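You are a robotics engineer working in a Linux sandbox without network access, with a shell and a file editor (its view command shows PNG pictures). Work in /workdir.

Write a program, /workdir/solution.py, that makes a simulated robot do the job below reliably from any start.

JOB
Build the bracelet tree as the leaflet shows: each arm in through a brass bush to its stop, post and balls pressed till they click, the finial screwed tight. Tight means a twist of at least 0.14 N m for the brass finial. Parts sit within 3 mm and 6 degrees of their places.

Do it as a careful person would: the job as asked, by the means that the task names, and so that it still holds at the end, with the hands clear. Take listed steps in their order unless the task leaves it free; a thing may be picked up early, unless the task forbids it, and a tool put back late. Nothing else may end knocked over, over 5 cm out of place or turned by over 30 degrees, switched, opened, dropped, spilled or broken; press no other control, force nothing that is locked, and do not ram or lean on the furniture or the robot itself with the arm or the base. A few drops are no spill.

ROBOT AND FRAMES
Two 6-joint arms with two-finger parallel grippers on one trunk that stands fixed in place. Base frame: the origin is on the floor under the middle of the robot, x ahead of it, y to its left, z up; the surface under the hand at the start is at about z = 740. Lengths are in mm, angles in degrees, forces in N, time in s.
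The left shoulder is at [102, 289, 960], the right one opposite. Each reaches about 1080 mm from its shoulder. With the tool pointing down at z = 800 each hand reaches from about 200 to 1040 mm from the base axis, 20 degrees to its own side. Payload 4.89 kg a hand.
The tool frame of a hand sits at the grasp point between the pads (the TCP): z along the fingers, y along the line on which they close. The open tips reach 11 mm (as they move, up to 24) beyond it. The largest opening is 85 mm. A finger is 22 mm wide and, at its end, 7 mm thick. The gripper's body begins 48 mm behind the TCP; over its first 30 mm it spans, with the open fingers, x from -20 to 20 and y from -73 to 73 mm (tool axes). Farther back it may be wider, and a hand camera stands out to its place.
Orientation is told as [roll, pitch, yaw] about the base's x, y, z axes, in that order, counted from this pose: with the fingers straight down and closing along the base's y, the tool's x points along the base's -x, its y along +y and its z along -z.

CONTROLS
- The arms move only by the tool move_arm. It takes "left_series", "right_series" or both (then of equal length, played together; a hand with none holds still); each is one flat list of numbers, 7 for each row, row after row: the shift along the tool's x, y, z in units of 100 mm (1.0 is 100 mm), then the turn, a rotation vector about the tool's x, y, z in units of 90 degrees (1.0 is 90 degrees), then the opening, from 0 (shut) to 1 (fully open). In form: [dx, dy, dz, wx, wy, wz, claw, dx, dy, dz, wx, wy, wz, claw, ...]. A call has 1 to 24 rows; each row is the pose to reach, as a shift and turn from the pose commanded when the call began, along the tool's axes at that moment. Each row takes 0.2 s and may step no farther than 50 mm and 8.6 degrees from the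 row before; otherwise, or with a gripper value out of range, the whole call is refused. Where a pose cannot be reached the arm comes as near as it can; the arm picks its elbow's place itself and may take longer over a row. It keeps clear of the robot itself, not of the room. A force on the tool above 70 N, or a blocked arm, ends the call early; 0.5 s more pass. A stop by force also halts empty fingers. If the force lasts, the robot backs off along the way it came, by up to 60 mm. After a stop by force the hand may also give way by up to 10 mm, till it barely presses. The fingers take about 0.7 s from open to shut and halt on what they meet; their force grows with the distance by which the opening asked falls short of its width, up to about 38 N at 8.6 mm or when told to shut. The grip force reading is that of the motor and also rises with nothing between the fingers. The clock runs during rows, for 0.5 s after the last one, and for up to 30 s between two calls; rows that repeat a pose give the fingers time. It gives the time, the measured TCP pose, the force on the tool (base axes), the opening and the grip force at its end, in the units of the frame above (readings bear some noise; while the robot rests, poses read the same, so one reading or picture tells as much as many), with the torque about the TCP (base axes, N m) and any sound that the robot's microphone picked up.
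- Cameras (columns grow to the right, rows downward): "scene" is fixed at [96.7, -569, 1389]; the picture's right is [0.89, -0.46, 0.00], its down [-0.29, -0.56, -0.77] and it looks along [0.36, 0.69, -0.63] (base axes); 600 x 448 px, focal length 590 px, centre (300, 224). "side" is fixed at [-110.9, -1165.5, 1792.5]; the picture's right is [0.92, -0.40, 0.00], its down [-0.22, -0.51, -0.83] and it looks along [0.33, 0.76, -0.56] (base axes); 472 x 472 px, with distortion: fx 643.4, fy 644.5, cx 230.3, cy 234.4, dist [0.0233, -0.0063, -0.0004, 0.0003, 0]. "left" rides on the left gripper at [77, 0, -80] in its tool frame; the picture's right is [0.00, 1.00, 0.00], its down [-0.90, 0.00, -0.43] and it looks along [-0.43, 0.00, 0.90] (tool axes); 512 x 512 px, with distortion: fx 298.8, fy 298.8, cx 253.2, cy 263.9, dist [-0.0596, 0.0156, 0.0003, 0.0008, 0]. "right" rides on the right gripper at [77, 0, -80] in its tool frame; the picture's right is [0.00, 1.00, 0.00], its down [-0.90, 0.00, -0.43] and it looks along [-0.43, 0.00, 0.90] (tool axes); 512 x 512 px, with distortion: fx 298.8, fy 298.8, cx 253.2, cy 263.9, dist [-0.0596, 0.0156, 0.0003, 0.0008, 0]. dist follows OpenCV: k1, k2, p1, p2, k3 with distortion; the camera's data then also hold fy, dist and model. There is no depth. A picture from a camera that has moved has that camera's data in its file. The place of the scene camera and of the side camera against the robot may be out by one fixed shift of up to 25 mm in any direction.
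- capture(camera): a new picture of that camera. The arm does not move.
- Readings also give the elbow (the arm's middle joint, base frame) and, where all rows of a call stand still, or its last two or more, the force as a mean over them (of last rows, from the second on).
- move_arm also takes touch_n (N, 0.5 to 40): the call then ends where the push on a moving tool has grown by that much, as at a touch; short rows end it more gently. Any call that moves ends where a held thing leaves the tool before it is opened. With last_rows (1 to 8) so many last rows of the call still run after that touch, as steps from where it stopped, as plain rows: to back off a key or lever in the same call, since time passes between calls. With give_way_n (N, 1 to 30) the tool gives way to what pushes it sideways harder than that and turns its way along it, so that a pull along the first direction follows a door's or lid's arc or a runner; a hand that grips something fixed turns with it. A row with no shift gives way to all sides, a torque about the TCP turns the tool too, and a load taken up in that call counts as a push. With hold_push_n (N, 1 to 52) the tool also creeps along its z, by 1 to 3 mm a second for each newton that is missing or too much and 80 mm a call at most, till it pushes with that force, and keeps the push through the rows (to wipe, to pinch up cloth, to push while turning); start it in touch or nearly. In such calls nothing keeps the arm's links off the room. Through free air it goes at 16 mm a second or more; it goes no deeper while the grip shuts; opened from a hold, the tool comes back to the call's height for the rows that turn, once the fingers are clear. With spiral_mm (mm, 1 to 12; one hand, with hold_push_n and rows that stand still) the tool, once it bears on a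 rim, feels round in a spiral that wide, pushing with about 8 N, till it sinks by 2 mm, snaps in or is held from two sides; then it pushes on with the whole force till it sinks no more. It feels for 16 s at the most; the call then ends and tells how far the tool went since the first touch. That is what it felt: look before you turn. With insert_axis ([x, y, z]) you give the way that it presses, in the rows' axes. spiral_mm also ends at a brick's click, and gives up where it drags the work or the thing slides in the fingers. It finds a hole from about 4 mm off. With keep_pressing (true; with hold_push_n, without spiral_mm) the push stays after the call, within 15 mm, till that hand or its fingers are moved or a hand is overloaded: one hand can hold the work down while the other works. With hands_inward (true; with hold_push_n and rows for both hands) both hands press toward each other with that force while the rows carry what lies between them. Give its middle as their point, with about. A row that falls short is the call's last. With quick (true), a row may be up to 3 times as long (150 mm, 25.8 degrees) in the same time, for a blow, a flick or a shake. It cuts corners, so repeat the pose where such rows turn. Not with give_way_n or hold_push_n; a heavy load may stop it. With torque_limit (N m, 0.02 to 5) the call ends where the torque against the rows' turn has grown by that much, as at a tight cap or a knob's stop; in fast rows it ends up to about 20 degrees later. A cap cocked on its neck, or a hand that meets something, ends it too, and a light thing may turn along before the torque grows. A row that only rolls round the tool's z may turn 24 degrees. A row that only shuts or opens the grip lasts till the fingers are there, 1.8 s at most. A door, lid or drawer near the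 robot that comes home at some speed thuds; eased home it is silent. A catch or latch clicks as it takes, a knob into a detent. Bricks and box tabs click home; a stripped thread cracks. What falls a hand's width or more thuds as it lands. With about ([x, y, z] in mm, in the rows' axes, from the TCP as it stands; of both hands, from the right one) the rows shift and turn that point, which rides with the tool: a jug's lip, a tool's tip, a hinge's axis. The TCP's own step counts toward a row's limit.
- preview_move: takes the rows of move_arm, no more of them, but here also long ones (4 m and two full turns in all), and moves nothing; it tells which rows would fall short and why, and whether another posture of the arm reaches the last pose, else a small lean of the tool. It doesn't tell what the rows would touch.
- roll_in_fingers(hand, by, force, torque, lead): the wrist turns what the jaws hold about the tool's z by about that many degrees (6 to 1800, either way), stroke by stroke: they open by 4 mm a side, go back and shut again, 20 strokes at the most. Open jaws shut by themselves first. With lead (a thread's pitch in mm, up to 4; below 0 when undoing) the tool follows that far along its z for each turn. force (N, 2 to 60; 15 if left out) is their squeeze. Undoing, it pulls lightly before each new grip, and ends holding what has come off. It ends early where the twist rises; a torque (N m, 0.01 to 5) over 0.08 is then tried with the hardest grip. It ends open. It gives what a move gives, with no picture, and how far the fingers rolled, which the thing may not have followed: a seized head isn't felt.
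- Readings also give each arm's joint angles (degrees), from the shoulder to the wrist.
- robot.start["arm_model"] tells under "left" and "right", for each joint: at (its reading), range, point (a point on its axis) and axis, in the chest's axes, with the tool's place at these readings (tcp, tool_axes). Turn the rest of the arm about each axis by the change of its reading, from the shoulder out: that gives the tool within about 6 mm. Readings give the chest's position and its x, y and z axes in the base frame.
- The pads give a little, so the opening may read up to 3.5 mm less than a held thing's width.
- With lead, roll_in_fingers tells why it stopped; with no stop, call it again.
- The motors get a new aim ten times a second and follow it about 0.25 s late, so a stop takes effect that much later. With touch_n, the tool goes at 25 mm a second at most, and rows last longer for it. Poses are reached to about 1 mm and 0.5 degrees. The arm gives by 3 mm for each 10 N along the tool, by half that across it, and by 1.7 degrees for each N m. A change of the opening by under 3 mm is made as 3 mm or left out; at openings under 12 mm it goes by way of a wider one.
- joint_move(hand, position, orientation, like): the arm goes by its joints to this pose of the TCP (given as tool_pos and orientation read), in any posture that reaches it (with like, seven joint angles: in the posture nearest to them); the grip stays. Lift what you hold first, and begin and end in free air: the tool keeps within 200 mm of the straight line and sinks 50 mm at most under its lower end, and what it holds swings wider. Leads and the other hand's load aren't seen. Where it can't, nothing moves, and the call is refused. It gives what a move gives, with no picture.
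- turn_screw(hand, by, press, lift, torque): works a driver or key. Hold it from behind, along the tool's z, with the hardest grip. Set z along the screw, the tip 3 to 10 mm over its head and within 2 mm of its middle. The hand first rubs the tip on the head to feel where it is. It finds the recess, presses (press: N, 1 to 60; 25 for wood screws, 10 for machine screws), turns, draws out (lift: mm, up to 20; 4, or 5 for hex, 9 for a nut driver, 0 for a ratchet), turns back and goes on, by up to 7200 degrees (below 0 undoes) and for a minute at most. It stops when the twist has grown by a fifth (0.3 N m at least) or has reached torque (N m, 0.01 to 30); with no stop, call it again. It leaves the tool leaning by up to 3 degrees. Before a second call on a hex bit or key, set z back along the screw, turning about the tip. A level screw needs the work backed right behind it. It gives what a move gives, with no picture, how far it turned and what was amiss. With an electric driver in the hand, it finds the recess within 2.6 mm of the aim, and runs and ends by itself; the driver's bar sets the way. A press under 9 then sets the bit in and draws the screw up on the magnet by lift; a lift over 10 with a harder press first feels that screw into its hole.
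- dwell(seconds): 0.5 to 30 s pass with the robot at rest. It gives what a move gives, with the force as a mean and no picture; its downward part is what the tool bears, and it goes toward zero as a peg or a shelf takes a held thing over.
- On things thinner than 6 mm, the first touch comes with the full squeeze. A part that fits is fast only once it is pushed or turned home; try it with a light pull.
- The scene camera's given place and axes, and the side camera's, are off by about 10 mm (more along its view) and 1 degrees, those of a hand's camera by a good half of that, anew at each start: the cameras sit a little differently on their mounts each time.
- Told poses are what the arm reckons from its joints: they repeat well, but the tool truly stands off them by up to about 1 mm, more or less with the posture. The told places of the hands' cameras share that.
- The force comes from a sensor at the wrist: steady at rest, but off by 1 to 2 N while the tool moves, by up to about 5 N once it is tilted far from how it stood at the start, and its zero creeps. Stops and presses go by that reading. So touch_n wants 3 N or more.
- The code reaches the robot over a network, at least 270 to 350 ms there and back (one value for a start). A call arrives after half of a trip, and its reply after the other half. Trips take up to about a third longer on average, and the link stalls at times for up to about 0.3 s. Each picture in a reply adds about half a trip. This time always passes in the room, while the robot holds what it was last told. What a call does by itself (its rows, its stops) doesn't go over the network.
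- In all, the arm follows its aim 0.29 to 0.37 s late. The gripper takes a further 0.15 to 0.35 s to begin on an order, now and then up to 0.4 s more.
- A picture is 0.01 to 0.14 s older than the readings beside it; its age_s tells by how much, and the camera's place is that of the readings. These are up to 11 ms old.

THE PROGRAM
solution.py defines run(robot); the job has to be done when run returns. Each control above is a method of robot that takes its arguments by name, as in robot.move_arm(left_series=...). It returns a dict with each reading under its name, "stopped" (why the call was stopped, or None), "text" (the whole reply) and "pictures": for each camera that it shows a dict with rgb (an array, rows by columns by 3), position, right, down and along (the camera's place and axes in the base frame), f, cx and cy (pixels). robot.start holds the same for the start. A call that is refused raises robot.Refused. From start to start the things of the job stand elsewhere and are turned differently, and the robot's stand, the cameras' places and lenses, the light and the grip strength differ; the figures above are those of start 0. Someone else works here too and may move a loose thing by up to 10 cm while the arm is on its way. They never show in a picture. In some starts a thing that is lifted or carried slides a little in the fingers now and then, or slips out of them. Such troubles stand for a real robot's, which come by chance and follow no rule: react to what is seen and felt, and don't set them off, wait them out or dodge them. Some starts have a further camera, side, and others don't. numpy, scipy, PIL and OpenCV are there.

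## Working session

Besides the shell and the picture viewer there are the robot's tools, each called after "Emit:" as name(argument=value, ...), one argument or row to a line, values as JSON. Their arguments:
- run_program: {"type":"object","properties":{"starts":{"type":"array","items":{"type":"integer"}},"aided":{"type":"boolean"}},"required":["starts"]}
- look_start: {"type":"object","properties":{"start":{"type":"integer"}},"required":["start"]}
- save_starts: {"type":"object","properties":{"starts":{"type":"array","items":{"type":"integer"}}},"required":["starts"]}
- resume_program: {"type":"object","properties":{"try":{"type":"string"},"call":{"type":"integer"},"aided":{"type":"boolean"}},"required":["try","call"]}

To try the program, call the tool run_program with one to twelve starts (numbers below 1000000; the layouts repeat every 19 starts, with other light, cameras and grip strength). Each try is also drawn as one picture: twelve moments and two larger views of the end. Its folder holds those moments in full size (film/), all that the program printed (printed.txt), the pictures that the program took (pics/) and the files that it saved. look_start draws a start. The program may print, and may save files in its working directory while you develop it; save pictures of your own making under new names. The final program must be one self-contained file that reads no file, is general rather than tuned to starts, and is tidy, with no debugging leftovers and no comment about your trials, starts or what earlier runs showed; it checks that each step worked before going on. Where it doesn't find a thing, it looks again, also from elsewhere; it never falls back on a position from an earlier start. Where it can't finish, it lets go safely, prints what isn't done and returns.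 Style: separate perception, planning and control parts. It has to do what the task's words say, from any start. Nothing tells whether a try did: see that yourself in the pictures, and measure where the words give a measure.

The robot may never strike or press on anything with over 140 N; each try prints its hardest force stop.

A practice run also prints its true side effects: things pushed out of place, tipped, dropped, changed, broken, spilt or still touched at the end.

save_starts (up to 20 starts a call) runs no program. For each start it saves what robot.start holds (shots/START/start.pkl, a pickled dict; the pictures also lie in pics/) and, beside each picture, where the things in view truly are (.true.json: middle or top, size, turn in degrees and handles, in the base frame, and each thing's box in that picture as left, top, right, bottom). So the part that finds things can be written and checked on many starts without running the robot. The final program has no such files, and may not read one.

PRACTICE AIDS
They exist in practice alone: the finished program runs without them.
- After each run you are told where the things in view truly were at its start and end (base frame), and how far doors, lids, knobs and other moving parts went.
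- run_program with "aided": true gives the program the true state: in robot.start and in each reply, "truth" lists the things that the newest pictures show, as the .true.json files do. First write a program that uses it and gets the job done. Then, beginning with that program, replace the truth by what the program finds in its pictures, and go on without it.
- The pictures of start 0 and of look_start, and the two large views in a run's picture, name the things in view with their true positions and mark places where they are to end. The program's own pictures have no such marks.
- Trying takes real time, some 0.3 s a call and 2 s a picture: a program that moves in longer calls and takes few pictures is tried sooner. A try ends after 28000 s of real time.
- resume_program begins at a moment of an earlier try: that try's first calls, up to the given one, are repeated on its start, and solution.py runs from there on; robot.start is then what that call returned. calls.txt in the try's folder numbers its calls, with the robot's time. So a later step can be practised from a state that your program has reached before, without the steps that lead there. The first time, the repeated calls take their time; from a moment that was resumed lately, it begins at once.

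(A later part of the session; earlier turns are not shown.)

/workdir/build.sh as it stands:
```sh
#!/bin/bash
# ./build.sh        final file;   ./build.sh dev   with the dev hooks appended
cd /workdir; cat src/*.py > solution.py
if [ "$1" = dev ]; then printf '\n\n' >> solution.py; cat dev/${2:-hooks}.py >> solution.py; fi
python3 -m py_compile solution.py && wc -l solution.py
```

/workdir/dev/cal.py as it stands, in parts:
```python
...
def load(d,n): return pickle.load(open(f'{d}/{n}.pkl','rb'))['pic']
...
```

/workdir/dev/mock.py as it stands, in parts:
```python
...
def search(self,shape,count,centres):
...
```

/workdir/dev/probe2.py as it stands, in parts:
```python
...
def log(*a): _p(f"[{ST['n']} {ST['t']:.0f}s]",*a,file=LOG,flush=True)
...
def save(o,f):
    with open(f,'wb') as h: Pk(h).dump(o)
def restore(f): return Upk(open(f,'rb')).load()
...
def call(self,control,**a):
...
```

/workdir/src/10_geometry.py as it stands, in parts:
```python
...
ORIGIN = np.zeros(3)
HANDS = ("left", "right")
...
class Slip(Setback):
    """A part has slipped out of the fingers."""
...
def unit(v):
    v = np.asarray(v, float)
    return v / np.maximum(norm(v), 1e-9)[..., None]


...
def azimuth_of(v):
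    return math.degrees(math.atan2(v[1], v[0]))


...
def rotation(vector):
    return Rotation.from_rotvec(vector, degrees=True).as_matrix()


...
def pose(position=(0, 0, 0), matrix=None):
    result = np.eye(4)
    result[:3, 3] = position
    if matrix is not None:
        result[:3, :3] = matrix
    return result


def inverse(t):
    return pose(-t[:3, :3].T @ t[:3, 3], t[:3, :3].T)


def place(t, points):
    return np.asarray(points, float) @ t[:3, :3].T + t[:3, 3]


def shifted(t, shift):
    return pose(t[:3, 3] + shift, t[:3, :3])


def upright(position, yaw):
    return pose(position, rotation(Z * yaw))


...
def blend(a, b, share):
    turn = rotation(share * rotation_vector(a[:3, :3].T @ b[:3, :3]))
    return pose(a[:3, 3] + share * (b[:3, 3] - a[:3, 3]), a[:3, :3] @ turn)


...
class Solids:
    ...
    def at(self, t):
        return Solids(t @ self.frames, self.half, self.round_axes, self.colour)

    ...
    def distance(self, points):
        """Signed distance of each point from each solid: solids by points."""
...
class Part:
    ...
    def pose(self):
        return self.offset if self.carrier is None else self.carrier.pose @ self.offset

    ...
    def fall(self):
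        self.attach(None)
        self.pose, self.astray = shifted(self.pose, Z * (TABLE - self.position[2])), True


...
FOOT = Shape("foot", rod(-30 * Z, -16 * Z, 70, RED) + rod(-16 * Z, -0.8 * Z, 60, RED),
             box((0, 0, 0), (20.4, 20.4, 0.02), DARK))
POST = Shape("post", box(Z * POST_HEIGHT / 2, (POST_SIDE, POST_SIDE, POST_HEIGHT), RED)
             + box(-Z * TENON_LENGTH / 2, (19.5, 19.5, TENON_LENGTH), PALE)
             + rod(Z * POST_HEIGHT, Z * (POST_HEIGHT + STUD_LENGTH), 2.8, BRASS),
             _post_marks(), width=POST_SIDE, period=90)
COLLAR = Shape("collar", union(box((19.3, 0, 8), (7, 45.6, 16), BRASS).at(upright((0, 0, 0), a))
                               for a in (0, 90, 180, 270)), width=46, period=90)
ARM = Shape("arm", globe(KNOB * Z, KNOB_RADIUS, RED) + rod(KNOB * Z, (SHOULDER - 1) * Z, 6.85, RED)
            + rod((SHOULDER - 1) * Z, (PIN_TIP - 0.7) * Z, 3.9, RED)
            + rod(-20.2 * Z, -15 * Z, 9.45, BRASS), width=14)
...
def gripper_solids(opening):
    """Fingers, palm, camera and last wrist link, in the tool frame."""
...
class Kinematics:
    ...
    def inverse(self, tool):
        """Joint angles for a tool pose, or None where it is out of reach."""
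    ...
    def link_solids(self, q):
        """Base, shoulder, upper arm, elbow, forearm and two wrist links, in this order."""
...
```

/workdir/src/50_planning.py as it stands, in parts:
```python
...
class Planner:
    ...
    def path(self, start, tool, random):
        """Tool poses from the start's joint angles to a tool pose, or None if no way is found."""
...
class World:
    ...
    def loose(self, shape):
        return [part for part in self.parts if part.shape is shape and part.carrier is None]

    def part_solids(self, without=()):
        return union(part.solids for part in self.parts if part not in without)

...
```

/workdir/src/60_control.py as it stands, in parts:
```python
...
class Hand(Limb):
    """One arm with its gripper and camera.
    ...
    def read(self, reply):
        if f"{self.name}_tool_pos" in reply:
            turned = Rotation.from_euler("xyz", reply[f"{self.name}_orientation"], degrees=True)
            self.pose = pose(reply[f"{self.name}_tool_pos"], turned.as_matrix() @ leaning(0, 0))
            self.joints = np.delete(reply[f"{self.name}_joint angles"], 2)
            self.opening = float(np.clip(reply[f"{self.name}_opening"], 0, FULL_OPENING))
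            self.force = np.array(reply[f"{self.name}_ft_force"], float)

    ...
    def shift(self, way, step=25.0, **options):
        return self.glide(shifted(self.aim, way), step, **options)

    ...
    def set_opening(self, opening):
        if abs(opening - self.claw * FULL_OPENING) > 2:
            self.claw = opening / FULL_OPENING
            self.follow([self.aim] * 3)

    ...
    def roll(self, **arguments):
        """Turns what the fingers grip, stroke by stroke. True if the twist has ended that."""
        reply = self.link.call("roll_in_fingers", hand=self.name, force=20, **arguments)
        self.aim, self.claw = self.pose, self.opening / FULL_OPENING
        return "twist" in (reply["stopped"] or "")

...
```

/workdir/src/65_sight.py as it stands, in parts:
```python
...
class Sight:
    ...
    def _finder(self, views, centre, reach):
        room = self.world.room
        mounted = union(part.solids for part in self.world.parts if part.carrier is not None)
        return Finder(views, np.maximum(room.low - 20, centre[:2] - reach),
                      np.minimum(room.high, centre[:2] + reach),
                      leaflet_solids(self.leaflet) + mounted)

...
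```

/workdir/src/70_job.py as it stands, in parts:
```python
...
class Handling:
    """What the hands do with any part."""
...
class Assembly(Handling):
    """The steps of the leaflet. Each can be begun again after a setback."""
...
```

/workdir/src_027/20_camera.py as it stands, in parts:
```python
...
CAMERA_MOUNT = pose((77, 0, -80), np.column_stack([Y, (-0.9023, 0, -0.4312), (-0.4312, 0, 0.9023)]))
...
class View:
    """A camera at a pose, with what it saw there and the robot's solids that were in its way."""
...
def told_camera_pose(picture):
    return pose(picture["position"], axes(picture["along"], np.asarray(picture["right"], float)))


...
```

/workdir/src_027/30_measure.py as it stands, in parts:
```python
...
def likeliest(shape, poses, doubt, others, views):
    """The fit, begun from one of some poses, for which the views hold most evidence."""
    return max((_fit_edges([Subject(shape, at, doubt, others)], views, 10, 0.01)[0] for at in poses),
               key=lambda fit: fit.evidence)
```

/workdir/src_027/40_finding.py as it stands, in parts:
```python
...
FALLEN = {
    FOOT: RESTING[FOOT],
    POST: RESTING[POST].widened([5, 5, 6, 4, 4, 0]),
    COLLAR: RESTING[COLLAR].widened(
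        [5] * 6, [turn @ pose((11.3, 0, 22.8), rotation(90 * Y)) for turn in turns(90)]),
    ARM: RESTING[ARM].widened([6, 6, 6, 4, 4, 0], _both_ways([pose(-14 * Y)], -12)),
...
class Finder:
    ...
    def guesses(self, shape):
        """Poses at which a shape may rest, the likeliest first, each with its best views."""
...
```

```bash
cd /workdir; ls stop.txt resume.txt 2>&1; sed -n 205,250p src/70_job.py; grep -n "STEP" runs/026_start20/log.txt; ls dev
```

```text
ls: cannot access 'stop.txt': No such file or directory
ls: cannot access 'resume.txt': No such file or directory

    def find_parts(self):
        self.sight.survey_parts()
        self.foot, self.post, self.finial = (self.world.loose(s)[0] for s in (FOOT, POST, FINIAL))

    def fit_post(self):
        if self.foot.carrier is None:
            self.set_post()
        if self.post not in self.clicked:
            self.press_post()

    def set_post(self):
        foot, post, rise = self.sight.loose(FOOT)[0], self.post, TENON_LENGTH + 24
        hand = self.take(POST, self.hands, [foot.pose @ seat for seat in QUARTERS], rise)
        side = self.taker(ARM).kinematics.side
        seat = self.best_seat(hand, foot, QUARTERS, rise,
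                              lambda seat: 6 * side * (foot.pose @ seat)[1, 0])
        home = self.line_up(hand, foot, seat, Z * rise, ORIGIN, -Z * TENON_LENGTH / 2)
        seat = nearest_seat(foot.pose, post)
        with self.at_seat(hand, shifted(seat, 3 * Z)):
            self.sink_tenon(hand, home)
        post.pose = seat
        foot.attach(post)
        hand.let_go(post)
        hand.withdraw()

    def sink_tenon(self, hand, home):
        hand.settle(shifted(home, Z * (TENON_LENGTH + 4)))
        clicks = self.link.clicks
        hand.feed(-Z, 12, 2, 5)
        if hand.position[2] - home[2, 3] > TENON_LENGTH - 4:
            raise Setback("the tenon met the rim of the socket")
        hand.feed(-Z, 20, 2, 6)
        if self.link.clicks == clicks:
            hand.feed(-Z, 26, 2, 45)
        if self.link.clicks > clicks:
            self.clicked.add(self.post)
        elif hand.position[2] - home[2, 3] > 5:
            raise Setback("the tenon sticks in the socket")
        hand.ease_off()
        hand.way_out = [backed(hand.aim, 70)]

    def reach_top(self, hand, side, lean, opening):
        """Takes the hand over the post's top. Returns the tool pose that grips it."""
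        above = shifted(at_top(self.post.pose, side, lean), Z * HOVER)
        self.motion.approach(hand, above, 52)
1:[0 0s] STEP 0 room surveyed
22:[50 65s] STEP 1 parts found
42:[100 150s] STEP 2 post pressed into the foot
94:[168 300s] STEP 3 collar on the post
145:[233 434s] STEP 4 arm 1 in its bush
241:[366 720s] STEP 5 arm 2 in its bush
295:[434 852s] STEP 6 arm 3 in its bush
352:[505 985s] STEP 7 arm 4 in its bush
422:[590 1159s] STEP 8 arm 5 in its bush
481:[665 1307s] STEP 9 ball on arm 4
576:[773 1506s] STEP 10 ball on arm 5
719:[940 1789s] STEP 11 ball on arm 1
859:[1104 2080s] STEP 12 ball on arm 2
990:[1257 2346s] STEP 13 ball on arm 3
1059:[1340 2489s] STEP 14 arms checked at their stops
1077:[1362 2533s] STEP 15 finial screwed tight
1120:[1418 2803s] STEP 16 last look
base.py
base2.py
cal.py
drop.py
e1.py
e2.py
e3.py
e4.py
e5.py
e6.py
e7.py
ed.py
export.py
hooks.py
lib.py
load.py
m1.py
m2.py
m3.py
mock.py
ortho.py
p1.py
plan.py
probe.py
probe2.py
refind.py
s1.py
s2.py
s3.py
show.py
t1.py
t2.py
t3.py
t4.py
```

```bash
cd /workdir; cat > dev/faults_extra.py <<'EOF'

# ---- fault injection (dev only)
import re as _re
SETS={21:'A',22:'B',23:'C',25:'D'}
_m=_re.search(r'start(\d+)',os.getcwd()); FS=SETS.get(int(_m[1]) if _m else -1,'')
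DONE=set()
def once(k):
    if k in DONE or os.path.exists(f'/workdir/nofault_{FS}_{k}'): return False
    DONE.add(k); log('FAULT',k); return True
def lose(hand):
    part=hand.load; hand.load=None; hand.set_opening(part.shape.width+14); hand.link.call('dwell',seconds=1.0); part.fall(); raise Slip(f'the {part.shape.name} slipped (injected)')
if FS=='A':
    _pick_=Handling.pick
    def pick(self,hand,part,planned):
        ok=_pick_(self,hand,part,planned)
        if ok and once(part.shape.name):
            hand.shift(unit((self.sight.centre-hand.position)*(1,1,0))*{'post':10,'collar':20}.get(part.shape.name,55)+Z*{'post':0}.get(part.shape.name,40)); lose(hand)
        return ok
    Handling.pick=pick
if FS in 'BC' and FS:
    _feed=Hand.feed; _slide=Hand.slide; _pt=press_together; _screw=Hand.screw
    def feed(self,way,*k):
        if FS=='C' and k==(26,2,45) and once('noclick'): return 0
        r=_feed(self,way,*k)
        if FS=='B' and self.load:
            n=self.load.shape.name
            if k==(12,2,5) and once('post'): lose(self)
            if k==(9,1.5,2.5) and once('ball'): lose(self)
            if k==(8,1,3) and once('finial'): lose(self)
            if k==(20,2.5,3) and 'arm40' in DONE and once('arm17'): lose(self)
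        return r
    def slide(self,goal,step):
        if FS=='B' and self.load and self.load.shape is COLLAR and once('collar'):
            _slide(self,blend(self.aim,goal,0.5),step); lose(self)
        if FS=='B' and self.load and self.load.shape is ARM and once('arm40'):
            _slide(self,blend(self.aim,goal,0.6),step); lose(self)
        return _slide(self,goal,step)
    def press_together(holder,presser,way,limit):
        return _pt(holder,presser,way,5 if FS=='C' and once('weak') else limit)
    def screw(self,torque,lead):
        if FS=='C' and once('screw'): self.roll(by=540,torque=torque,lead=lead); return False
        return _screw(self,torque,lead)
    Hand.feed,Hand.slide,Hand.screw=feed,slide,screw
if FS=='C':
    _fa=Assembly.fit_arm
    def fit_arm(self,index):
        if index==2 and once('tree'): self.post.pose=shifted(self.post.pose,np.array([30,-35,0.]))@upright(ORIGIN,12)
        _fa(self,index)
    Assembly.fit_arm=fit_arm
if FS=='D':
    _take=Handling.take
    def take(self,shape,*a,**k):
        if shape is POST and once('foot'):
            f=self.world.loose(FOOT)[0]; f.pose=shifted(f.pose,np.array([-20,55,0.]))
        if once(shape.name):
            p=self.sight.loose(shape)[0]; p.pose=shifted(p.pose,70*unit((self.sight.centre-p.position)*(1,1,0))@rotation(Z*70))
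        return _take(self,shape,*a,**k)
    Handling.take=take
EOF
cat dev/hooks.py dev/faults_extra.py > dev/faults.py; ./build.sh dev faults; grep -n "getcwd\|cwd" dev/probe2.py | head -3; ls runs/027_start0 | head
export OMP_NUM_THREADS=1; nohup nice python3 dev/mock.py "range(19)" "[0]" > /tmp/mock0.txt 2>&1 &
```

```text
2897 solution.py
calls.txt
film
film.png
log.txt
pics
printed.txt
shelf.pkl
solution.py
```

Emit:
run_program(
  starts=[21,22,23,25],
  aided=true,
)

```text
start 21: the program ran to its end; ended at 692 s after 374 calls; force stops 0; side effects: none; picture: runs/028_start21/film.png
truly, at the start (base frame, mm): weighted tree foot middle [486.0, 17.0, 755.0], turned 121.0 degrees; square collar middle [318.0, 41.0, 748.0], turned 22.0 degrees; cross arm middle [325.0, 337.0, 765.0], turned -64.0 degrees; cross arm middle [343.0, 299.0, 765.0], turned -64.0 degrees; cross arm middle [362.0, 262.0, 765.0], turned -64.0 degrees; cross arm middle [380.0, 225.0, 765.0], turned -64.0 degrees; cross arm middle [399.0, 186.0, 765.0], turned -64.0 degrees; tree post middle [403.0, -163.0, 755.0], turned -87.0 degrees; end ball middle [431.0, -250.0, 758.0], turned -107.0 degrees; end ball middle [414.0, -308.0, 758.0], turned -107.0 degrees; end ball middle [493.0, -269.0, 758.0], turned -107.0 degrees; end ball middle [476.0, -327.0, 758.0], turned -107.0 degrees; end ball middle [555.0, -288.0, 758.0], turned -107.0 degrees; brass finial middle [538.0, -345.0, 765.0], turned -107.0 degrees; leaflet middle [722.0, 121.0, 873.0], turned -96.0 degrees; arm rest board middle [367.0, 265.0, 752.0], turned -64.0 degrees
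truly, at the end (base frame, mm): weighted tree foot middle [486.0, 17.0, 755.0], turned 121.0 degrees; square collar middle [318.0, 41.0, 748.0], turned 22.0 degrees; cross arm middle [325.0, 337.0, 765.0], turned -64.0 degrees; cross arm middle [343.0, 299.0, 765.0], turned -64.0 degrees; cross arm middle [362.0, 262.0, 765.0], turned -64.0 degrees; cross arm middle [380.0, 225.0, 765.0], turned -64.0 degrees; cross arm middle [399.0, 186.0, 765.0], turned -64.0 degrees; tree post middle [555.0, 233.0, 755.0], turned -90.0 degrees; end ball middle [431.0, -250.0, 758.0], turned -107.0 degrees; end ball middle [414.0, -308.0, 758.0], turned -107.0 degrees; end ball middle [493.0, -269.0, 758.0], turned -107.0 degrees; end ball middle [476.0, -327.0, 758.0], turned -107.0 degrees; end ball middle [555.0, -288.0, 758.0], turned -107.0 degrees; brass finial middle [538.0, -345.0, 765.0], turned -107.0 degrees; blue lead middle [311.0, -540.0, 743.0]; blue plug middle [444.0, -598.0, 747.0], turned -90.0 degrees
[117] setback: the post slipped (injected)
[233] setback: the left hand doesn't come to its pose
[248] setback: the left hand doesn't come to its pose
[291] setback: the left hand doesn't come to its pose
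[308] setback: the left hand doesn't come to its pose
[344] setback: no free way for the left hand
[360] setback: the left hand doesn't come to its pose
[360] FAILED at 2 post pressed into the foot
calls 374 sim 691.7 real 1061 cpu 66

start 22: the program ran to its end; ended at 2997 s after 1570 calls; force stops 0; side effects: none; picture: runs/028_start22/film.png
truly, at the start (base frame, mm): weighted tree foot middle [464.0, 60.0, 755.0], turned 105.0 degrees; square collar middle [322.0, 11.0, 748.0], turned 90.0 degrees; cross arm middle [413.0, 374.0, 765.0], turned -87.0 degrees; cross arm middle [415.0, 333.0, 765.0], turned -87.0 degrees; cross arm middle [417.0, 291.0, 765.0], turned -87.0 degrees; cross arm middle [420.0, 250.0, 765.0], turned -87.0 degrees; cross arm middle [422.0, 207.0, 765.0], turned -87.0 degrees; tree post middle [355.0, -113.0, 755.0], turned -95.0 degrees; end ball middle [239.0, -227.0, 758.0], turned -81.0 degrees; end ball middle [248.0, -286.0, 758.0], turned -81.0 degrees; end ball middle [303.0, -217.0, 758.0], turned -81.0 degrees; end ball middle [312.0, -276.0, 758.0], turned -81.0 degrees; end ball middle [367.0, -207.0, 758.0], turned -81.0 degrees; brass finial middle [376.0, -267.0, 765.0], turned -81.0 degrees; leaflet middle [710.0, 83.0, 873.0], turned -91.0 degrees; arm rest board middle [424.0, 292.0, 752.0], turned -87.0 degrees
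truly, at the end (base frame, mm): weighted tree foot middle [464.0, 61.0, 755.0], turned 111.0 degrees; square collar middle [464.0, 61.0, 778.0], turned 113.0 degrees; cross arm middle [458.0, 59.0, 879.0], turned -69.0 degrees; cross arm middle [462.0, 67.0, 999.0], turned -159.0 degrees; cross arm middle [462.0, 68.0, 919.0], turned -159.0 degrees; cross arm middle [458.0, 59.0, 959.0], turned -69.0 degrees; cross arm middle [462.0, 68.0, 839.0], turned -159.0 degrees; tree post middle [464.0, 61.0, 893.0], turned -69.0 degrees; end ball middle [541.0, 91.0, 959.0], turned 111.0 degrees; end ball middle [493.0, -15.0, 919.0], turned 21.0 degrees; end ball middle [541.0, 91.0, 879.0], turned 111.0 degrees; end ball middle [493.0, -15.0, 839.0], turned 21.0 degrees; end ball middle [494.0, -16.0, 999.0], turned 21.0 degrees; brass finial middle [464.0, 61.0, 1042.0], turned 32.0 degrees; blue lead middle [311.0, -540.0, 743.0]; blue plug middle [444.0, -598.0, 747.0], turned -90.0 degrees
[386] setback: the arm slipped (injected)
[556] setback: the fingers met something above the arm
[616] setback: the arm met the rim of its bush
[780] setback: the ball slipped out of the right hand
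[996] setback: the ball met the pin off its hole
[1507] setback: the post isn't seen where it stood
calls 1570 sim 2997.2 real 4421 cpu 159

start 23: the program ran to its end; ended at 2547 s after 1325 calls; force stops 0; side effects: none; picture: runs/028_start23/film.png
truly, at the start (base frame, mm): weighted tree foot middle [541.0, -3.0, 755.0], turned -60.0 degrees; square collar middle [295.0, 95.0, 748.0], turned -96.0 degrees; cross arm middle [477.0, 316.0, 765.0], turned -64.0 degrees; cross arm middle [495.0, 278.0, 765.0], turned -64.0 degrees; cross arm middle [513.0, 240.0, 765.0], turned -64.0 degrees; cross arm middle [531.0, 204.0, 765.0], turned -64.0 degrees; cross arm middle [550.0, 165.0, 765.0], turned -64.0 degrees; tree post middle [457.0, -197.0, 755.0], turned -97.0 degrees; end ball middle [441.0, -360.0, 758.0], turned -64.0 degrees; end ball middle [467.0, -413.0, 758.0], turned -64.0 degrees; end ball middle [499.0, -331.0, 758.0], turned -64.0 degrees; end ball middle [525.0, -385.0, 758.0], turned -64.0 degrees; end ball middle [557.0, -302.0, 758.0], turned -64.0 degrees; brass finial middle [584.0, -356.0, 765.0], turned -64.0 degrees; leaflet middle [789.0, 92.0, 873.0], turned -81.0 degrees; arm rest board middle [519.0, 244.0, 752.0], turned -64.0 degrees
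truly, at the end (base frame, mm): weighted tree foot middle [539.0, 1.0, 755.0], turned 86.0 degrees; square collar middle [539.0, 1.0, 778.0], turned -94.0 degrees; cross arm middle [540.0, 7.0, 959.0], turned 176.0 degrees; cross arm middle [540.0, 7.0, 879.0], turned 176.0 degrees; cross arm middle [547.0, 0.0, 999.0], turned 86.0 degrees; cross arm middle [546.0, 0.0, 919.0], turned 86.0 degrees; cross arm middle [546.0, 0.0, 839.0], turned 86.0 degrees; tree post middle [539.0, 1.0, 893.0], turned 176.0 degrees; end ball middle [457.0, 6.0, 839.0], turned -94.0 degrees; end ball middle [458.0, 6.0, 999.0], turned -94.0 degrees; end ball middle [534.0, -82.0, 959.0], turned -4.0 degrees; end ball middle [457.0, 6.0, 919.0], turned -94.0 degrees; end ball middle [534.0, -82.0, 879.0], turned -4.0 degrees; brass finial middle [539.0, 1.0, 1042.0], turned -85.0 degrees; blue lead middle [361.0, -590.0, 743.0]
[383] setback: the post isn't seen where it stood
[670] setback: the ball met the pin off its hole
[1197] setback: the finial isn't screwed down
[1297] setback: arms had slid back from their stops
calls 1325 sim 2546.7 real 3946 cpu 110

start 25: the program ran to its end; ended at 2127 s after 1160 calls; force stops 0; side effects: tree knob is still touched; picture: runs/028_start25/film.png
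truly, at the start (base frame, mm): weighted tree foot middle [523.0, 69.0, 755.0], turned -115.0 degrees; square collar middle [291.0, 168.0, 748.0], turned 176.0 degrees; cross arm middle [465.0, 459.0, 765.0], turned -68.0 degrees; cross arm middle [481.0, 420.0, 765.0], turned -68.0 degrees; cross arm middle [496.0, 381.0, 765.0], turned -68.0 degrees; cross arm middle [511.0, 343.0, 765.0], turned -68.0 degrees; cross arm middle [527.0, 303.0, 765.0], turned -68.0 degrees; tree post middle [424.0, -111.0, 755.0], turned -102.0 degrees; end ball middle [411.0, -221.0, 758.0], turned -104.0 degrees; end ball middle [396.0, -279.0, 758.0], turned -104.0 degrees; end ball middle [474.0, -236.0, 758.0], turned -104.0 degrees; end ball middle [460.0, -294.0, 758.0], turned -104.0 degrees; end ball middle [537.0, -251.0, 758.0], turned -104.0 degrees; brass finial middle [523.0, -310.0, 765.0], turned -104.0 degrees; arm rest board middle [502.0, 384.0, 752.0], turned -68.0 degrees; leaflet middle [771.0, 7.0, 873.0], turned -94.0 degrees
truly, at the end (base frame, mm): weighted tree foot middle [524.0, 70.0, 755.0], turned 174.0 degrees; square collar middle [523.0, 70.0, 778.0], turned -95.0 degrees; cross arm middle [518.0, 70.0, 959.0], turned -95.0 degrees; cross arm middle [518.0, 70.0, 879.0], turned -95.0 degrees; cross arm middle [524.0, 76.0, 1000.0], turned 175.0 degrees; cross arm middle [524.0, 76.0, 919.0], turned 175.0 degrees; cross arm middle [524.0, 77.0, 839.0], turned 175.0 degrees; tree post middle [524.0, 70.0, 893.0], turned -95.0 degrees; end ball middle [170.0, -235.0, 744.0], turned -41.0 degrees; end ball middle [515.0, -12.0, 919.0], turned -5.0 degrees; end ball middle [606.0, 62.0, 879.0], turned 85.0 degrees; end ball middle [516.0, -12.0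, 839.0], turned -5.0 degrees; end ball middle [606.0, 62.0, 959.0], turned -97.0 degrees; brass finial middle [523.0, -310.0, 765.0], turned -104.0 degrees; blue lead middle [311.0, -490.0, 743.0]; blue plug middle [444.0, -548.0, 747.0], turned -90.0 degrees
[152] setback: the foot isn't seen where it stood
[819] setback: the ball slipped out of the right hand
[1154] setback: the ball can't be grasped where it lies
[1154] setback: the ball can't be grasped where it lies
[1154] setback: the ball can't be grasped where it lies
[1154] setback: the ball can't be grasped where it lies
[1154] setback: the ball can't be grasped where it lies
[1154] setback: the ball can't be grasped where it lies
[1154] setback: the ball can't be grasped where it lies
[1154] FAILED at 13 ball on arm 3
calls 1160 sim 2126.6 real 3221 cpu 99
```

```bash
cd /workdir; cat /tmp/mock0.txt | cut -c1-220; echo; grep -n "FAULT\|setback\|STEP\|PREVIEW\|FIT" runs/028_start21/log.txt | cut -c1-200 | sed -n 1,60p
```

```text
0/0 OK t1552 pics71 cpu51 turns[-15, -90, -12, 90] takers ['l', 'r'] {}
1/0 OK t1756 pics72 cpu65 turns[92, -90, -85, -85, 90] takers ['l', 'l'] {}
2/0 OK t1527 pics71 cpu58 turns[-126, -90, 90] takers ['l', 'r'] {}
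   [8] laid arm by left [555.  236.7 751.1] tilt 0
3/0 OK t1474 pics70 cpu74 turns[-21, -90, 90] takers ['l', 'r'] {'room': (1, 3, 'take/pick')}
4/0 OK t1530 pics70 cpu57 turns[-124, -90, 90] takers ['l', 'r'] {}
5/0 OK t1551 pics72 cpu40 turns[-91, -90, 84] takers ['l', 'r'] {}
   [7] laid arm by left [555.  281.7 751.5] tilt 0
   [8] laid arm by left [555.  281.7 751. ] tilt 0
6/0 OK t1539 pics70 cpu52 turns[-70, -90, 90] takers ['l', 'r'] {}
7/0 OK t1465 pics70 cpu42 turns[-36, -90, 90] takers ['l', 'r'] {}
8/0 OK t1512 pics70 cpu52 turns[-17, -90, 96] takers ['l', 'r'] {}
9/0 OK t1516 pics71 cpu54 turns[-81, -81, -90, 90] takers ['l', 'r'] {}
10/0 OK t1526 pics70 cpu52 turns[-15, -90, 90] takers ['l', 'r'] {}
11/0 OK t1581 pics72 cpu70 turns[-35, -90, 90] takers ['l', 'r'] {}
   [7] laid arm by left [555.  236.7 752.2] tilt 0
   [8] laid arm by left [555.  236.7 751.4] tilt 0
12/0 OK t1446 pics70 cpu46 turns[-116, -90, 90] takers ['l', 'r'] {}
13/0 OK t1519 pics71 cpu69 turns[-66, -66, -90, 90] takers ['l', 'r'] {}
14/0 OK t1483 pics70 cpu57 turns[-56, -90, 90] takers ['l', 'r'] {}
15/0 OK t1623 pics75 cpu61 turns[-22, -90, 6, 24] takers ['l', 'r'] {}
   [5] laid arm by left [510.  146.7 751.4] tilt 0
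   [6] laid arm by left [510.  146.7 751.5] tilt 0
   [7] laid arm by left [510.  146.7 751.4] tilt 0
   [8] laid arm by left [510.  146.7 751.3] tilt 0
16/0 OK t1577 pics71 cpu64 turns[-17, -90, 90] takers ['l', 'r'] {}
   [8] laid arm by left [555.  236.7 751.8] tilt 0
17/0 OK t1571 pics73 cpu55 turns[-66, -90, 96] takers ['l', 'r'] {}
   [6] laid arm by left [581.7 300.  751.5] tilt 0
   [7] laid arm by left [581.7 300.  751.5] tilt 0
   [8] laid arm by left [581.7 255.  751.3] tilt 0
18/0 OK t1531 pics71 cpu60 turns[-6, -90, 6, 90] takers ['l', 'r'] {}

1:[0 0s] STEP 0 room surveyed
22:[50 63s] STEP 1 parts found
43:[102 156s] STEP 2 post pressed into the foot
46:[106 182s] FIT 0106_001 post s1.00 n214 moved [-0.54  0.47 -0.26] turn [-0.28 -0.02  0.  ] err [-0.    0.66 -0.42] yaw -87.0 tilt 90
55:[114 198s] FAULT post
59:[117 203s] setback: the post slipped (injected)
82:[172 310s] FIT 0172_002 post s0.87 n250 moved [ 0.56 -0.88  1.56] turn [ 0.02  0.13 -0.  ] err [-25.58  -5.56   0.81] yaw 11.0 tilt 90
101:[200 364s] FIT 0200_003 foot s0.55 n425 moved [ 0.04  0.17 -0.6 ] turn [ 0.04  0.04 -0.37] err [ 0.19 -0.26 -0.9 ] yaw 121.0 tilt 0
102:[200 364s] FIT 0200_003 post s0.53 n390 moved [-1.16  0.59  0.09] turn [0.35 0.4  4.81] err [ 0.07 -0.04 26.58] yaw -149.0 tilt 180
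109:[215 393s] FIT 0215_004 foot s0.53 n423 moved [ 0.03  0.06 -0.89] turn [-0.01  0.    0.08] err [ 0.23 -0.2  -0.89] yaw 121.0 tilt 0
110:[215 393s] FIT 0215_004 post s0.57 n375 moved [ 0.91 -0.09 -0.63] turn [-0.24 -0.51 -4.56] err [ 0.5   0.71 26.81] yaw -155.0 tilt 180
118:[232 424s] FIT 0232_005 foot s0.57 n426 moved [-0.23  0.66 -0.58] turn [-0.04  0.02 -0.07] err [ 0.    0.45 -0.58] yaw 121.0 tilt 0
119:[232 424s] FIT 0232_005 post s0.50 n354 moved [ 0.07 -0.02 -1.18] turn [-0.07  0.22 -2.77] err [ 0.31  0.88 26.9 ] yaw -150.0 tilt 180
121:[233 427s] setback: the left hand doesn't come to its pose
128:[247 452s] FIT 0247_006 foot s0.60 n429 moved [-0.5  -0.84 -0.25] turn [0.02 0.   0.71] err [-0.5  -0.37 -0.25] yaw 121.0 tilt 0
129:[247 452s] FIT 0247_006 post s0.54 n359 moved [-0.3   0.3   2.67] turn [ 0.2  -0.52  2.1 ] err [-0.35  0.3  25.73] yaw -148.0 tilt 179
131:[248 454s] setback: the left hand doesn't come to its pose
142:[263 482s] FIT 0263_007 post s0.82 n244 moved [-0.43  2.92 -0.94] turn [ 0.03  0.04 -0.  ] err [ 0.55 25.58  0.61] yaw -90.0 tilt 90
159:[290 534s] FIT 0290_008 foot s0.57 n438 moved [ 0.14  0.55 -0.3 ] turn [0.04 0.01 1.14] err [-0.36  0.18 -0.3 ] yaw 121.0 tilt 0
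160:[290 534s] FIT 0290_008 post s0.54 n351 moved [ 0.08 -0.21  0.16] turn [-0.02  0.29  0.06] err [-0.54  0.92 25.63] yaw -59.0 tilt 180
162:[291 536s] setback: the left hand doesn't come to its pose
170:[307 564s] FIT 0307_009 foot s0.62 n438 moved [-0.21  0.26 -0.48] turn [ 0.05  0.02 -0.59] err [-0.57  0.44 -0.48] yaw 121.0 tilt 0
171:[307 564s] FIT 0307_009 post s0.53 n346 moved [-0.83  1.37  0.82] turn [ 0.1  -0.73 -0.  ] err [-0.02  0.33 26.61] yaw -58.0 tilt 179
173:[308 567s] setback: the left hand doesn't come to its pose
183:[321 591s] FIT 0321_010 post s0.86 n250 moved [ 0.16 -0.15 -1.39] turn [ 0.22 -0.77 -0.  ] err [-0.17 25.34  0.67] yaw -90.0 tilt 90
199:[344 627s] setback: no free way for the left hand
206:[359 658s] FIT 0359_011 foot s0.58 n424 moved [-0.04 -0.05 -0.41] turn [ 0.04 -0.08 -0.49] err [-0.59  0.39 -0.41] yaw 121.0 tilt 0
207:[359 658s] FIT 0359_011 post s0.49 n348 moved [2.15 1.62 2.92] turn [-0.06 -1.75 -3.13] err [ 0.13  0.08 25.99] yaw -148.0 tilt 178
209:[360 661s] setback: the left hand doesn't come to its pose
```

```bash
cd /workdir; ls runs/028_start21/*.pkl | xargs -n1 basename | tr '\n' ' '; cat dev/show.py; cat dev/lib.py; cat dev/refind.py; S=480 python3 dev/show.py 028_start21/fit_0172
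```

```text
ck_00_0.pkl ck_01_50.pkl ck_02_102.pkl fail_02_360.pkl fit_0106_001_post.pkl fit_0172_002_post.pkl fit_0200_003_foot_post.pkl fit_0215_004_foot_post.pkl fit_0232_005_foot_post.pkl fit_0247_006_foot_post.pkl fit_0263_007_post.pkl fit_0290_008_foot_post.pkl fit_0307_009_foot_post.pkl fit_0321_010_post.pkl fit_0359_011_foot_post.pkl exec(open('/workdir/dev/lib.py').read())
ims=[]; refit='-r' in sys.argv; size=int(os.environ.get('S',480))
for a in sys.argv[1:]:
  for f in sorted(glob.glob('runs/'+a+'*.pkl')):
    S,V,F,slack=restore(f)
    if refit: F=measure(S,V,slack)
    for s,fit in zip(S,F):
        print(f,s.shape.name,round(fit.support,2),fit.count,fit.pose[:3,3],bias(s.shape,fit.pose,V,s.others))
        ims+=[overlay(v,s.shape,fit.pose,s.others,size) for v in V]
sheet(ims)
import glob,os,sys
os.chdir('/workdir/v')
for _f in sorted(glob.glob('/workdir/src/*.py'))+['/workdir/dev/hooks.py']: exec(compile(open(_f).read(),_f,'exec'))
os.chdir("/workdir"); measure=_measure
def sheet(ims,out='v/a.png',W=1500):
    x=y=h=0;P=[]
    for i in ims:
        if x+i.width>W: x=0;y+=h;h=0
        P.append((x,y));x+=i.width;h=max(h,i.height)
    S=Image.new('RGB',(W,y+h))
    for i,p in zip(ims,P): S.paste(i,p)
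    S.save(out)
def bias(shape,at,views,others=Solids()):
    B={}
    for v in views:
        e=Edges(shape,at,v,others)
        if not len(e.points): continue
        o,w=_pick(*e.search(v,4),np.zeros(len(e.points)),2.0)
        for i,oo,ww,g in zip(e.index,o,w,norm(e.gradient)):
            B.setdefault(int(i),[]).append(oo/g if ww>.3 else np.nan)
    return {i:(len(b),round(float(np.mean(np.isfinite(b))),2),round(float(np.nanmedian(b)),2),round(float(np.nanstd(b)),2)) for i,b in sorted(B.items()) if np.isfinite(b).any()}
exec(open('/workdir/dev/lib.py').read())
import json
for r in sys.argv[1:]:
    f=sorted(glob.glob(r+'/ck_02*')+glob.glob(r+'/fail_01*')); a,k,n=restore(f[-1]); t=time.time()
    for views in a.sight.far_views:
        views[0].camera.gains=np.ones(3,np.float32); balance_colours(views); [v.__dict__.pop("image",0) for v in a.sight.room.views]
    S=a.sight; S.room=Room(S.room.views); finder=S._finder(S.room.views,S.centre,680) if not setattr(a.world,'parts',[]) else 0
    out=[]
    for shape,count in KIT.items():
        fits=finder.find(shape,count,a.world.part_solids()); a.world.parts+=[Part(shape,f.pose) for f in fits]
        out.append(f"{shape.name}:"+",".join(f"{f.support:.2f}" for f in fits))
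    print(r[5:],S.room.low.round(),S.room.high.round(),*out,round(time.time()-t))
runs/028_start21/fit_0172_002_post.pkl post 0.87 250 [ 506.61 -158.54  755.42] {0: (103, 0.92, -0.03, 0.35), 1: (25, 0.2, 0.95, 0.49), 3: (39, 1.0, 0.06, 0.07), 4: (22, 1.0, -0.03, 0.04), 6: (39, 1.0, 0.17, 0.07), 7: (22, 1.0, -0.01, 0.07)}
```

View /workdir/v/a.png

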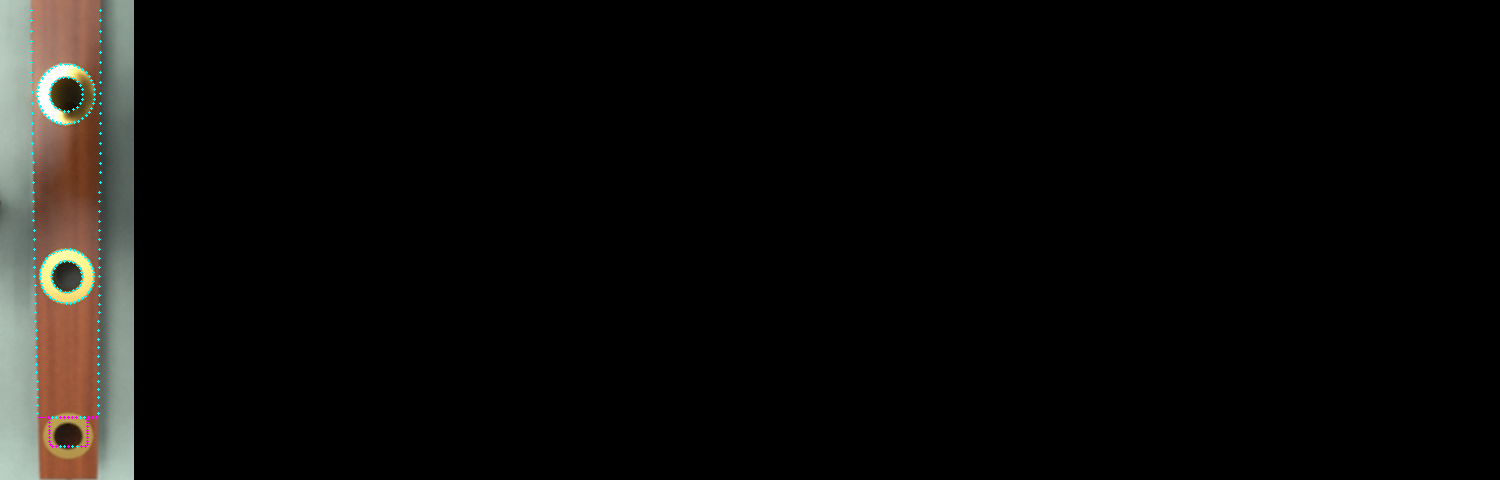

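```bash
cd /workdir; ls runs/028_start21/pics | grep png | tr '\n' ' '; grep -h "FIT.*\(foot\|post\)" runs/028_start2[235]/log.txt | grep "^\[1[0-9][0-9] " | cut -c1-150 | head -20; cat mont.py
```

```text
000_left.png 000_right.png 000_scene.png 000_side.png 011_left.png 014_left.png 018_left.png 021_left.png 025_left.png 028_left.png 032_left.png 038_right.png 041_right.png 045_right.png 048_right.png 052_right.png 055_right.png 059_right.png 066_left.png 072_left.png 076_left.png 079_left.png 086_left.png 092_left.png 101_right.png 104_right.png 108_right.png 111_right.png 117_right.png 123_right.png 128_right.png 146_right.png 149_right.png 152_right.png 158_left.png 162_left.png 167_left.png 173_right.png 176_right.png 182_right.png 186_right.png 189_right.png 194_right.png 204_left.png 219_left.png 225_right.png 228_right.png 238_left.png 243_right.png 246_right.png 254_left.png 262_right.png 265_right.png 273_left.png 278_right.png 281_right.png 303_left.png 317_left.png 322_right.png 325_right.png 335_left.png 342_right.png 345_right.png 364_left.png 392_left.png 397_right.png 400_right.png [102 165s] FIT 0102_001 post s1.00 n173 moved [ 0.15 -0.75  0.45] turn [-0.36  0.03  0.  ] err [-0.36  0.08 -0.08] yaw -95.0 tilt 90
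[123 207s] FIT 0123_002 foot s0.76 n452 moved [-0.29  0.03  0.11] turn [ 0.08 -0.12 -0.25] err [-0.61  0.06 -0.83] yaw 105.0 tilt 0
[123 207s] FIT 0123_002 post s0.74 n362 moved [-6.7  -1.86 -0.22] turn [ 4.2   0.09 -0.12] err [-0.54  0.33  0.26] yaw -74.0 tilt 4
[136 228s] FIT 0136_003 foot s0.78 n435 moved [-0.47 -0.08 -0.36] turn [ 0.12 -0.12  0.06] err [-1.08 -0.01 -0.36] yaw 105.0 tilt 0
[136 228s] FIT 0136_003 post s0.76 n416 moved [-0.28 -0.12 -0.78] turn [ 0.13 -0.08 -0.04] err [-1.48 -0.01  0.12] yaw -75.0 tilt 0
[157 261s] FIT 0157_004 post s0.79 n455 moved [ 1.58 -0.11 -1.85] turn [-0.02 -0.25 -0.  ] err [ 0.47 -0.16  0.15] yaw -75.0 tilt 0
[166 284s] FIT 0166_005 post s0.99 n150 moved [ 0.97 -0.36 -0.11] turn [ 0.02 -0.07 -0.01] err [-0.22 -0.27 -1.11] yaw -75.0 tilt 0
[104 167s] FIT 0104_001 post s1.00 n202 moved [ 0.36 -0.08  0.35] turn [-0.26  0.04 -0.  ] err [ 0.65 -0.84 -0.21] yaw -97.0 tilt 90
[131 216s] FIT 0131_002 foot s0.78 n411 moved [ 0.28 -0.39 -0.26] turn [ 0.06 -0.04 -1.13] err [-0.09 -0.54 -0.08] yaw -60.0 tilt 0
[131 216s] FIT 0131_002 post s0.87 n318 moved [-0.18 -0.63  0.63] turn [-0.09  0.06  0.2 ] err [ 0.84 -1.43  0.94] yaw 31.0 tilt 0
[155 256s] FIT 0155_003 post s0.79 n86 moved [0.61 0.21 0.17] turn [-0.03  0.01 -0.26] err [ 0.52 -0.28 -0.83] yaw 30.0 tilt 0
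[106 192s] FIT 0106_001 post s0.03 n201 moved [-0.08 -0.16  0.59] turn [-0.03  0.3   0.01] err [ 57.22 -39.34   0.63] yaw -102.0 tilt 90
[125 227s] FIT 0125_002 post s1.00 n173 moved [ 0.17 -0.98  0.74] turn [-0.35 -0.01 -0.  ] err [0.74 0.16 0.28] yaw -102.0 tilt 90
[152 279s] FIT 0152_003 foot s0.03 n438 moved [ 0.59 -1.74 -0.09] turn [-0.    0.01  0.2 ] err [-19.31  53.29  -0.43] yaw -115.0 tilt 0
[152 279s] FIT 0152_003 post s0.63 n371 moved [ 0.46 -0.84 -0.02] turn [ 0.4  -0.04 -0.54] err [0.15 0.56 0.4 ] yaw -26.0 tilt 0
[186 346s] FIT 0186_004 foot s0.74 n438 moved [-0.15 -0.92 -0.26] turn [ 0.06 -0.09  2.44] err [ 0.43 -0.51 -0.26] yaw -115.0 tilt 0
[186 346s] FIT 0186_004 post s0.81 n362 moved [ 1.23  0.19 -4.36] turn [-0.46 -0.12 -0.48] err [ 0.49 -0.34  0.09] yaw -28.0 tilt 0
import sys
from PIL import Image, ImageDraw
out=sys.argv[1]; cols=int(sys.argv[2]); rot=int(sys.argv[3]); fs=sys.argv[4:]
ims=[Image.open(f).convert('RGB').rotate(rot) for f in fs]
w=max(i.width for i in ims);h=max(i.height for i in ims)
W=Image.new('RGB',(w*cols,h*((len(ims)+cols-1)//cols)))
for i,im in enumerate(ims):
    ImageDraw.Draw(im).text((3,3),fs[i].split('/')[-1],fill=(255,255,0))
    W.paste(im,((i%cols)*w,(i//cols)*h))
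W.save(out)
```

```bash
cd /workdir; P=runs/028_start21/pics; python3 mont.py v/a.png 3 180 $P/146_right.png $P/149_right.png $P/152_right.png $P/158_left.png $P/162_left.png $P/167_left.png; python3 -c "
from PIL import Image; i=Image.open('/workdir/v/a.png'); i.resize((i.width*3//4,i.height*3//4)).save('/workdir/v/a.png')"
```

```text
(no output)
```

View /workdir/v/a.png

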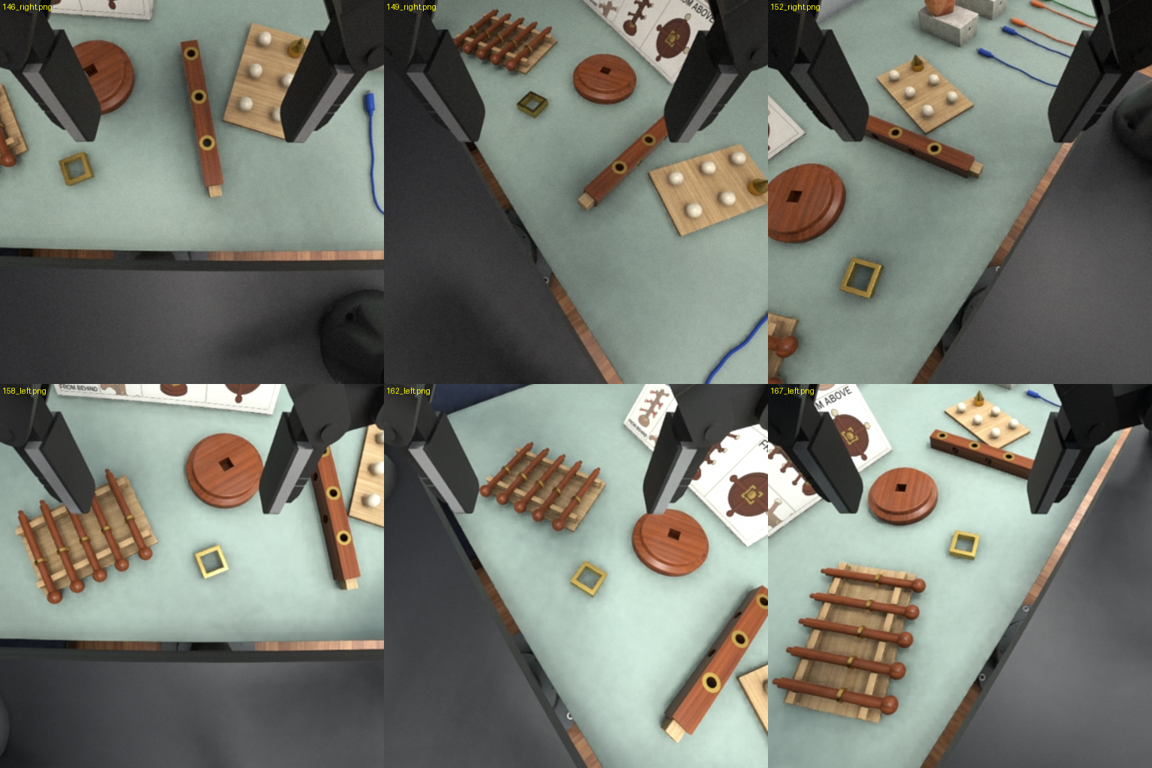

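```bash
cd /workdir; cat >> dev/lib.py <<'EOF'
import json
def pic_view(A,run,name):
    j=json.load(open(f'{run}/pics/{name}.json')); h=A.hands[HANDS.index(name.split('_')[1])]
    told=told_camera_pose(j); tool=told@inverse(CAMERA_MOUNT)
    robot=gripper_solids(85).at(tool)+h.kinematics.link_solids(h.kinematics.inverse(tool))
    return View(h.camera,told,robot,np.array(Image.open(f'{run}/pics/{name}.png').convert('RGB')))
EOF
cat > /tmp/t.py <<'EOF'
exec(open('/workdir/dev/lib.py').read())
R='runs/028_start21'; A,k,n=restore(R+'/ck_02_102.pkl'); W=A.world
print(A.post.pose)
for names,c in ((['146_right','149_right','152_right'],A.post.position),(['158_left','162_left','167_left'],np.array([340,100,740.]))):
    V=[pic_view(A,R,n) for n in names]
    F=A.sight._finder(V,c,260); others=W.part_solids([A.post])
    for guess,views in itertools.islice(F.guesses(POST),3):
        print('guess',place(guess,POST.middle),azimuth_of(guess[:3,2]),others.distance(place(guess,POST.middle)[None]).min())
        for v in FALLEN[POST].variants:
            t=time.time(); f=likeliest(POST,[guess@v],FALLEN[POST].doubt,others,views); print('   ',round(f.support,2),f.count,round(f.evidence),place(f.pose,POST.middle),f.pose[:3,2],round(time.time()-t,2))
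        break
EOF
python3 /tmp/t.py
```

```text
[[  -0.06    0.      1.    280.77]
 [   1.     -0.      0.06 -170.45]
 [   0.      1.     -0.    754.85]
 [   0.      0.      0.      1.  ]]
guess [ 388.65 -178.63  755.  ] 9.999999999999998 71.09123405925291
    0.35 1040 -3 [ 391.07 -177.64  754.36] [ 0.99  0.17 -0.  ] 0.13
    0.38 1018 27 [ 392.44 -177.43  754.32] [ 0.99  0.17 -0.  ] 0.12
    0.51 717 113 [ 392.1  -177.49  754.27] [ 0.99  0.17 -0.  ] 0.11
    0.47 816 94 [ 392.46 -177.42  754.33] [ 0.99  0.17 -0.  ] 0.12
    0.37 972 17 [ 404.84 -175.31  754.37] [-0.99 -0.17  0.  ] 0.11
    0.57 1229 270 [ 384.55 -178.71  754.6 ] [-0.99 -0.17  0.  ] 0.12
    0.41 855 55 [ 404.78 -175.31  754.36] [-0.99 -0.17  0.  ] 0.11
    0.47 776 89 [ 403.65 -175.48  754.54] [-0.99 -0.17 -0.  ] 0.11
guess [356.46 308.35 755.  ] 25.0 3.6280087174919817
    0.11 718 -171 [363.04 319.06 732.16] [ 0.9   0.44 -0.  ] 0.14
    0.1 843 -213 [365.22 320.16 732.12] [ 0.9   0.44 -0.  ] 0.12
    0.11 738 -177 [364.44 319.75 732.18] [ 0.9   0.44 -0.  ] 0.12
    0.14 587 -120 [361.79 318.43 732.07] [ 0.9   0.44 -0.  ] 0.12
    0.1 878 -222 [373.63 324.29 732.06] [-0.9  -0.44  0.01] 0.12
    0.07 769 -215 [371.33 311.84 743.78] [-0.92 -0.4  -0.05] 0.12
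    0.14 604 -127 [373.63 324.28 732.06] [-0.9  -0.44  0.01] 0.11
    0.1 706 -177 [368.08 311.53 742.74] [-0.9  -0.44  0.  ] 0.12
```

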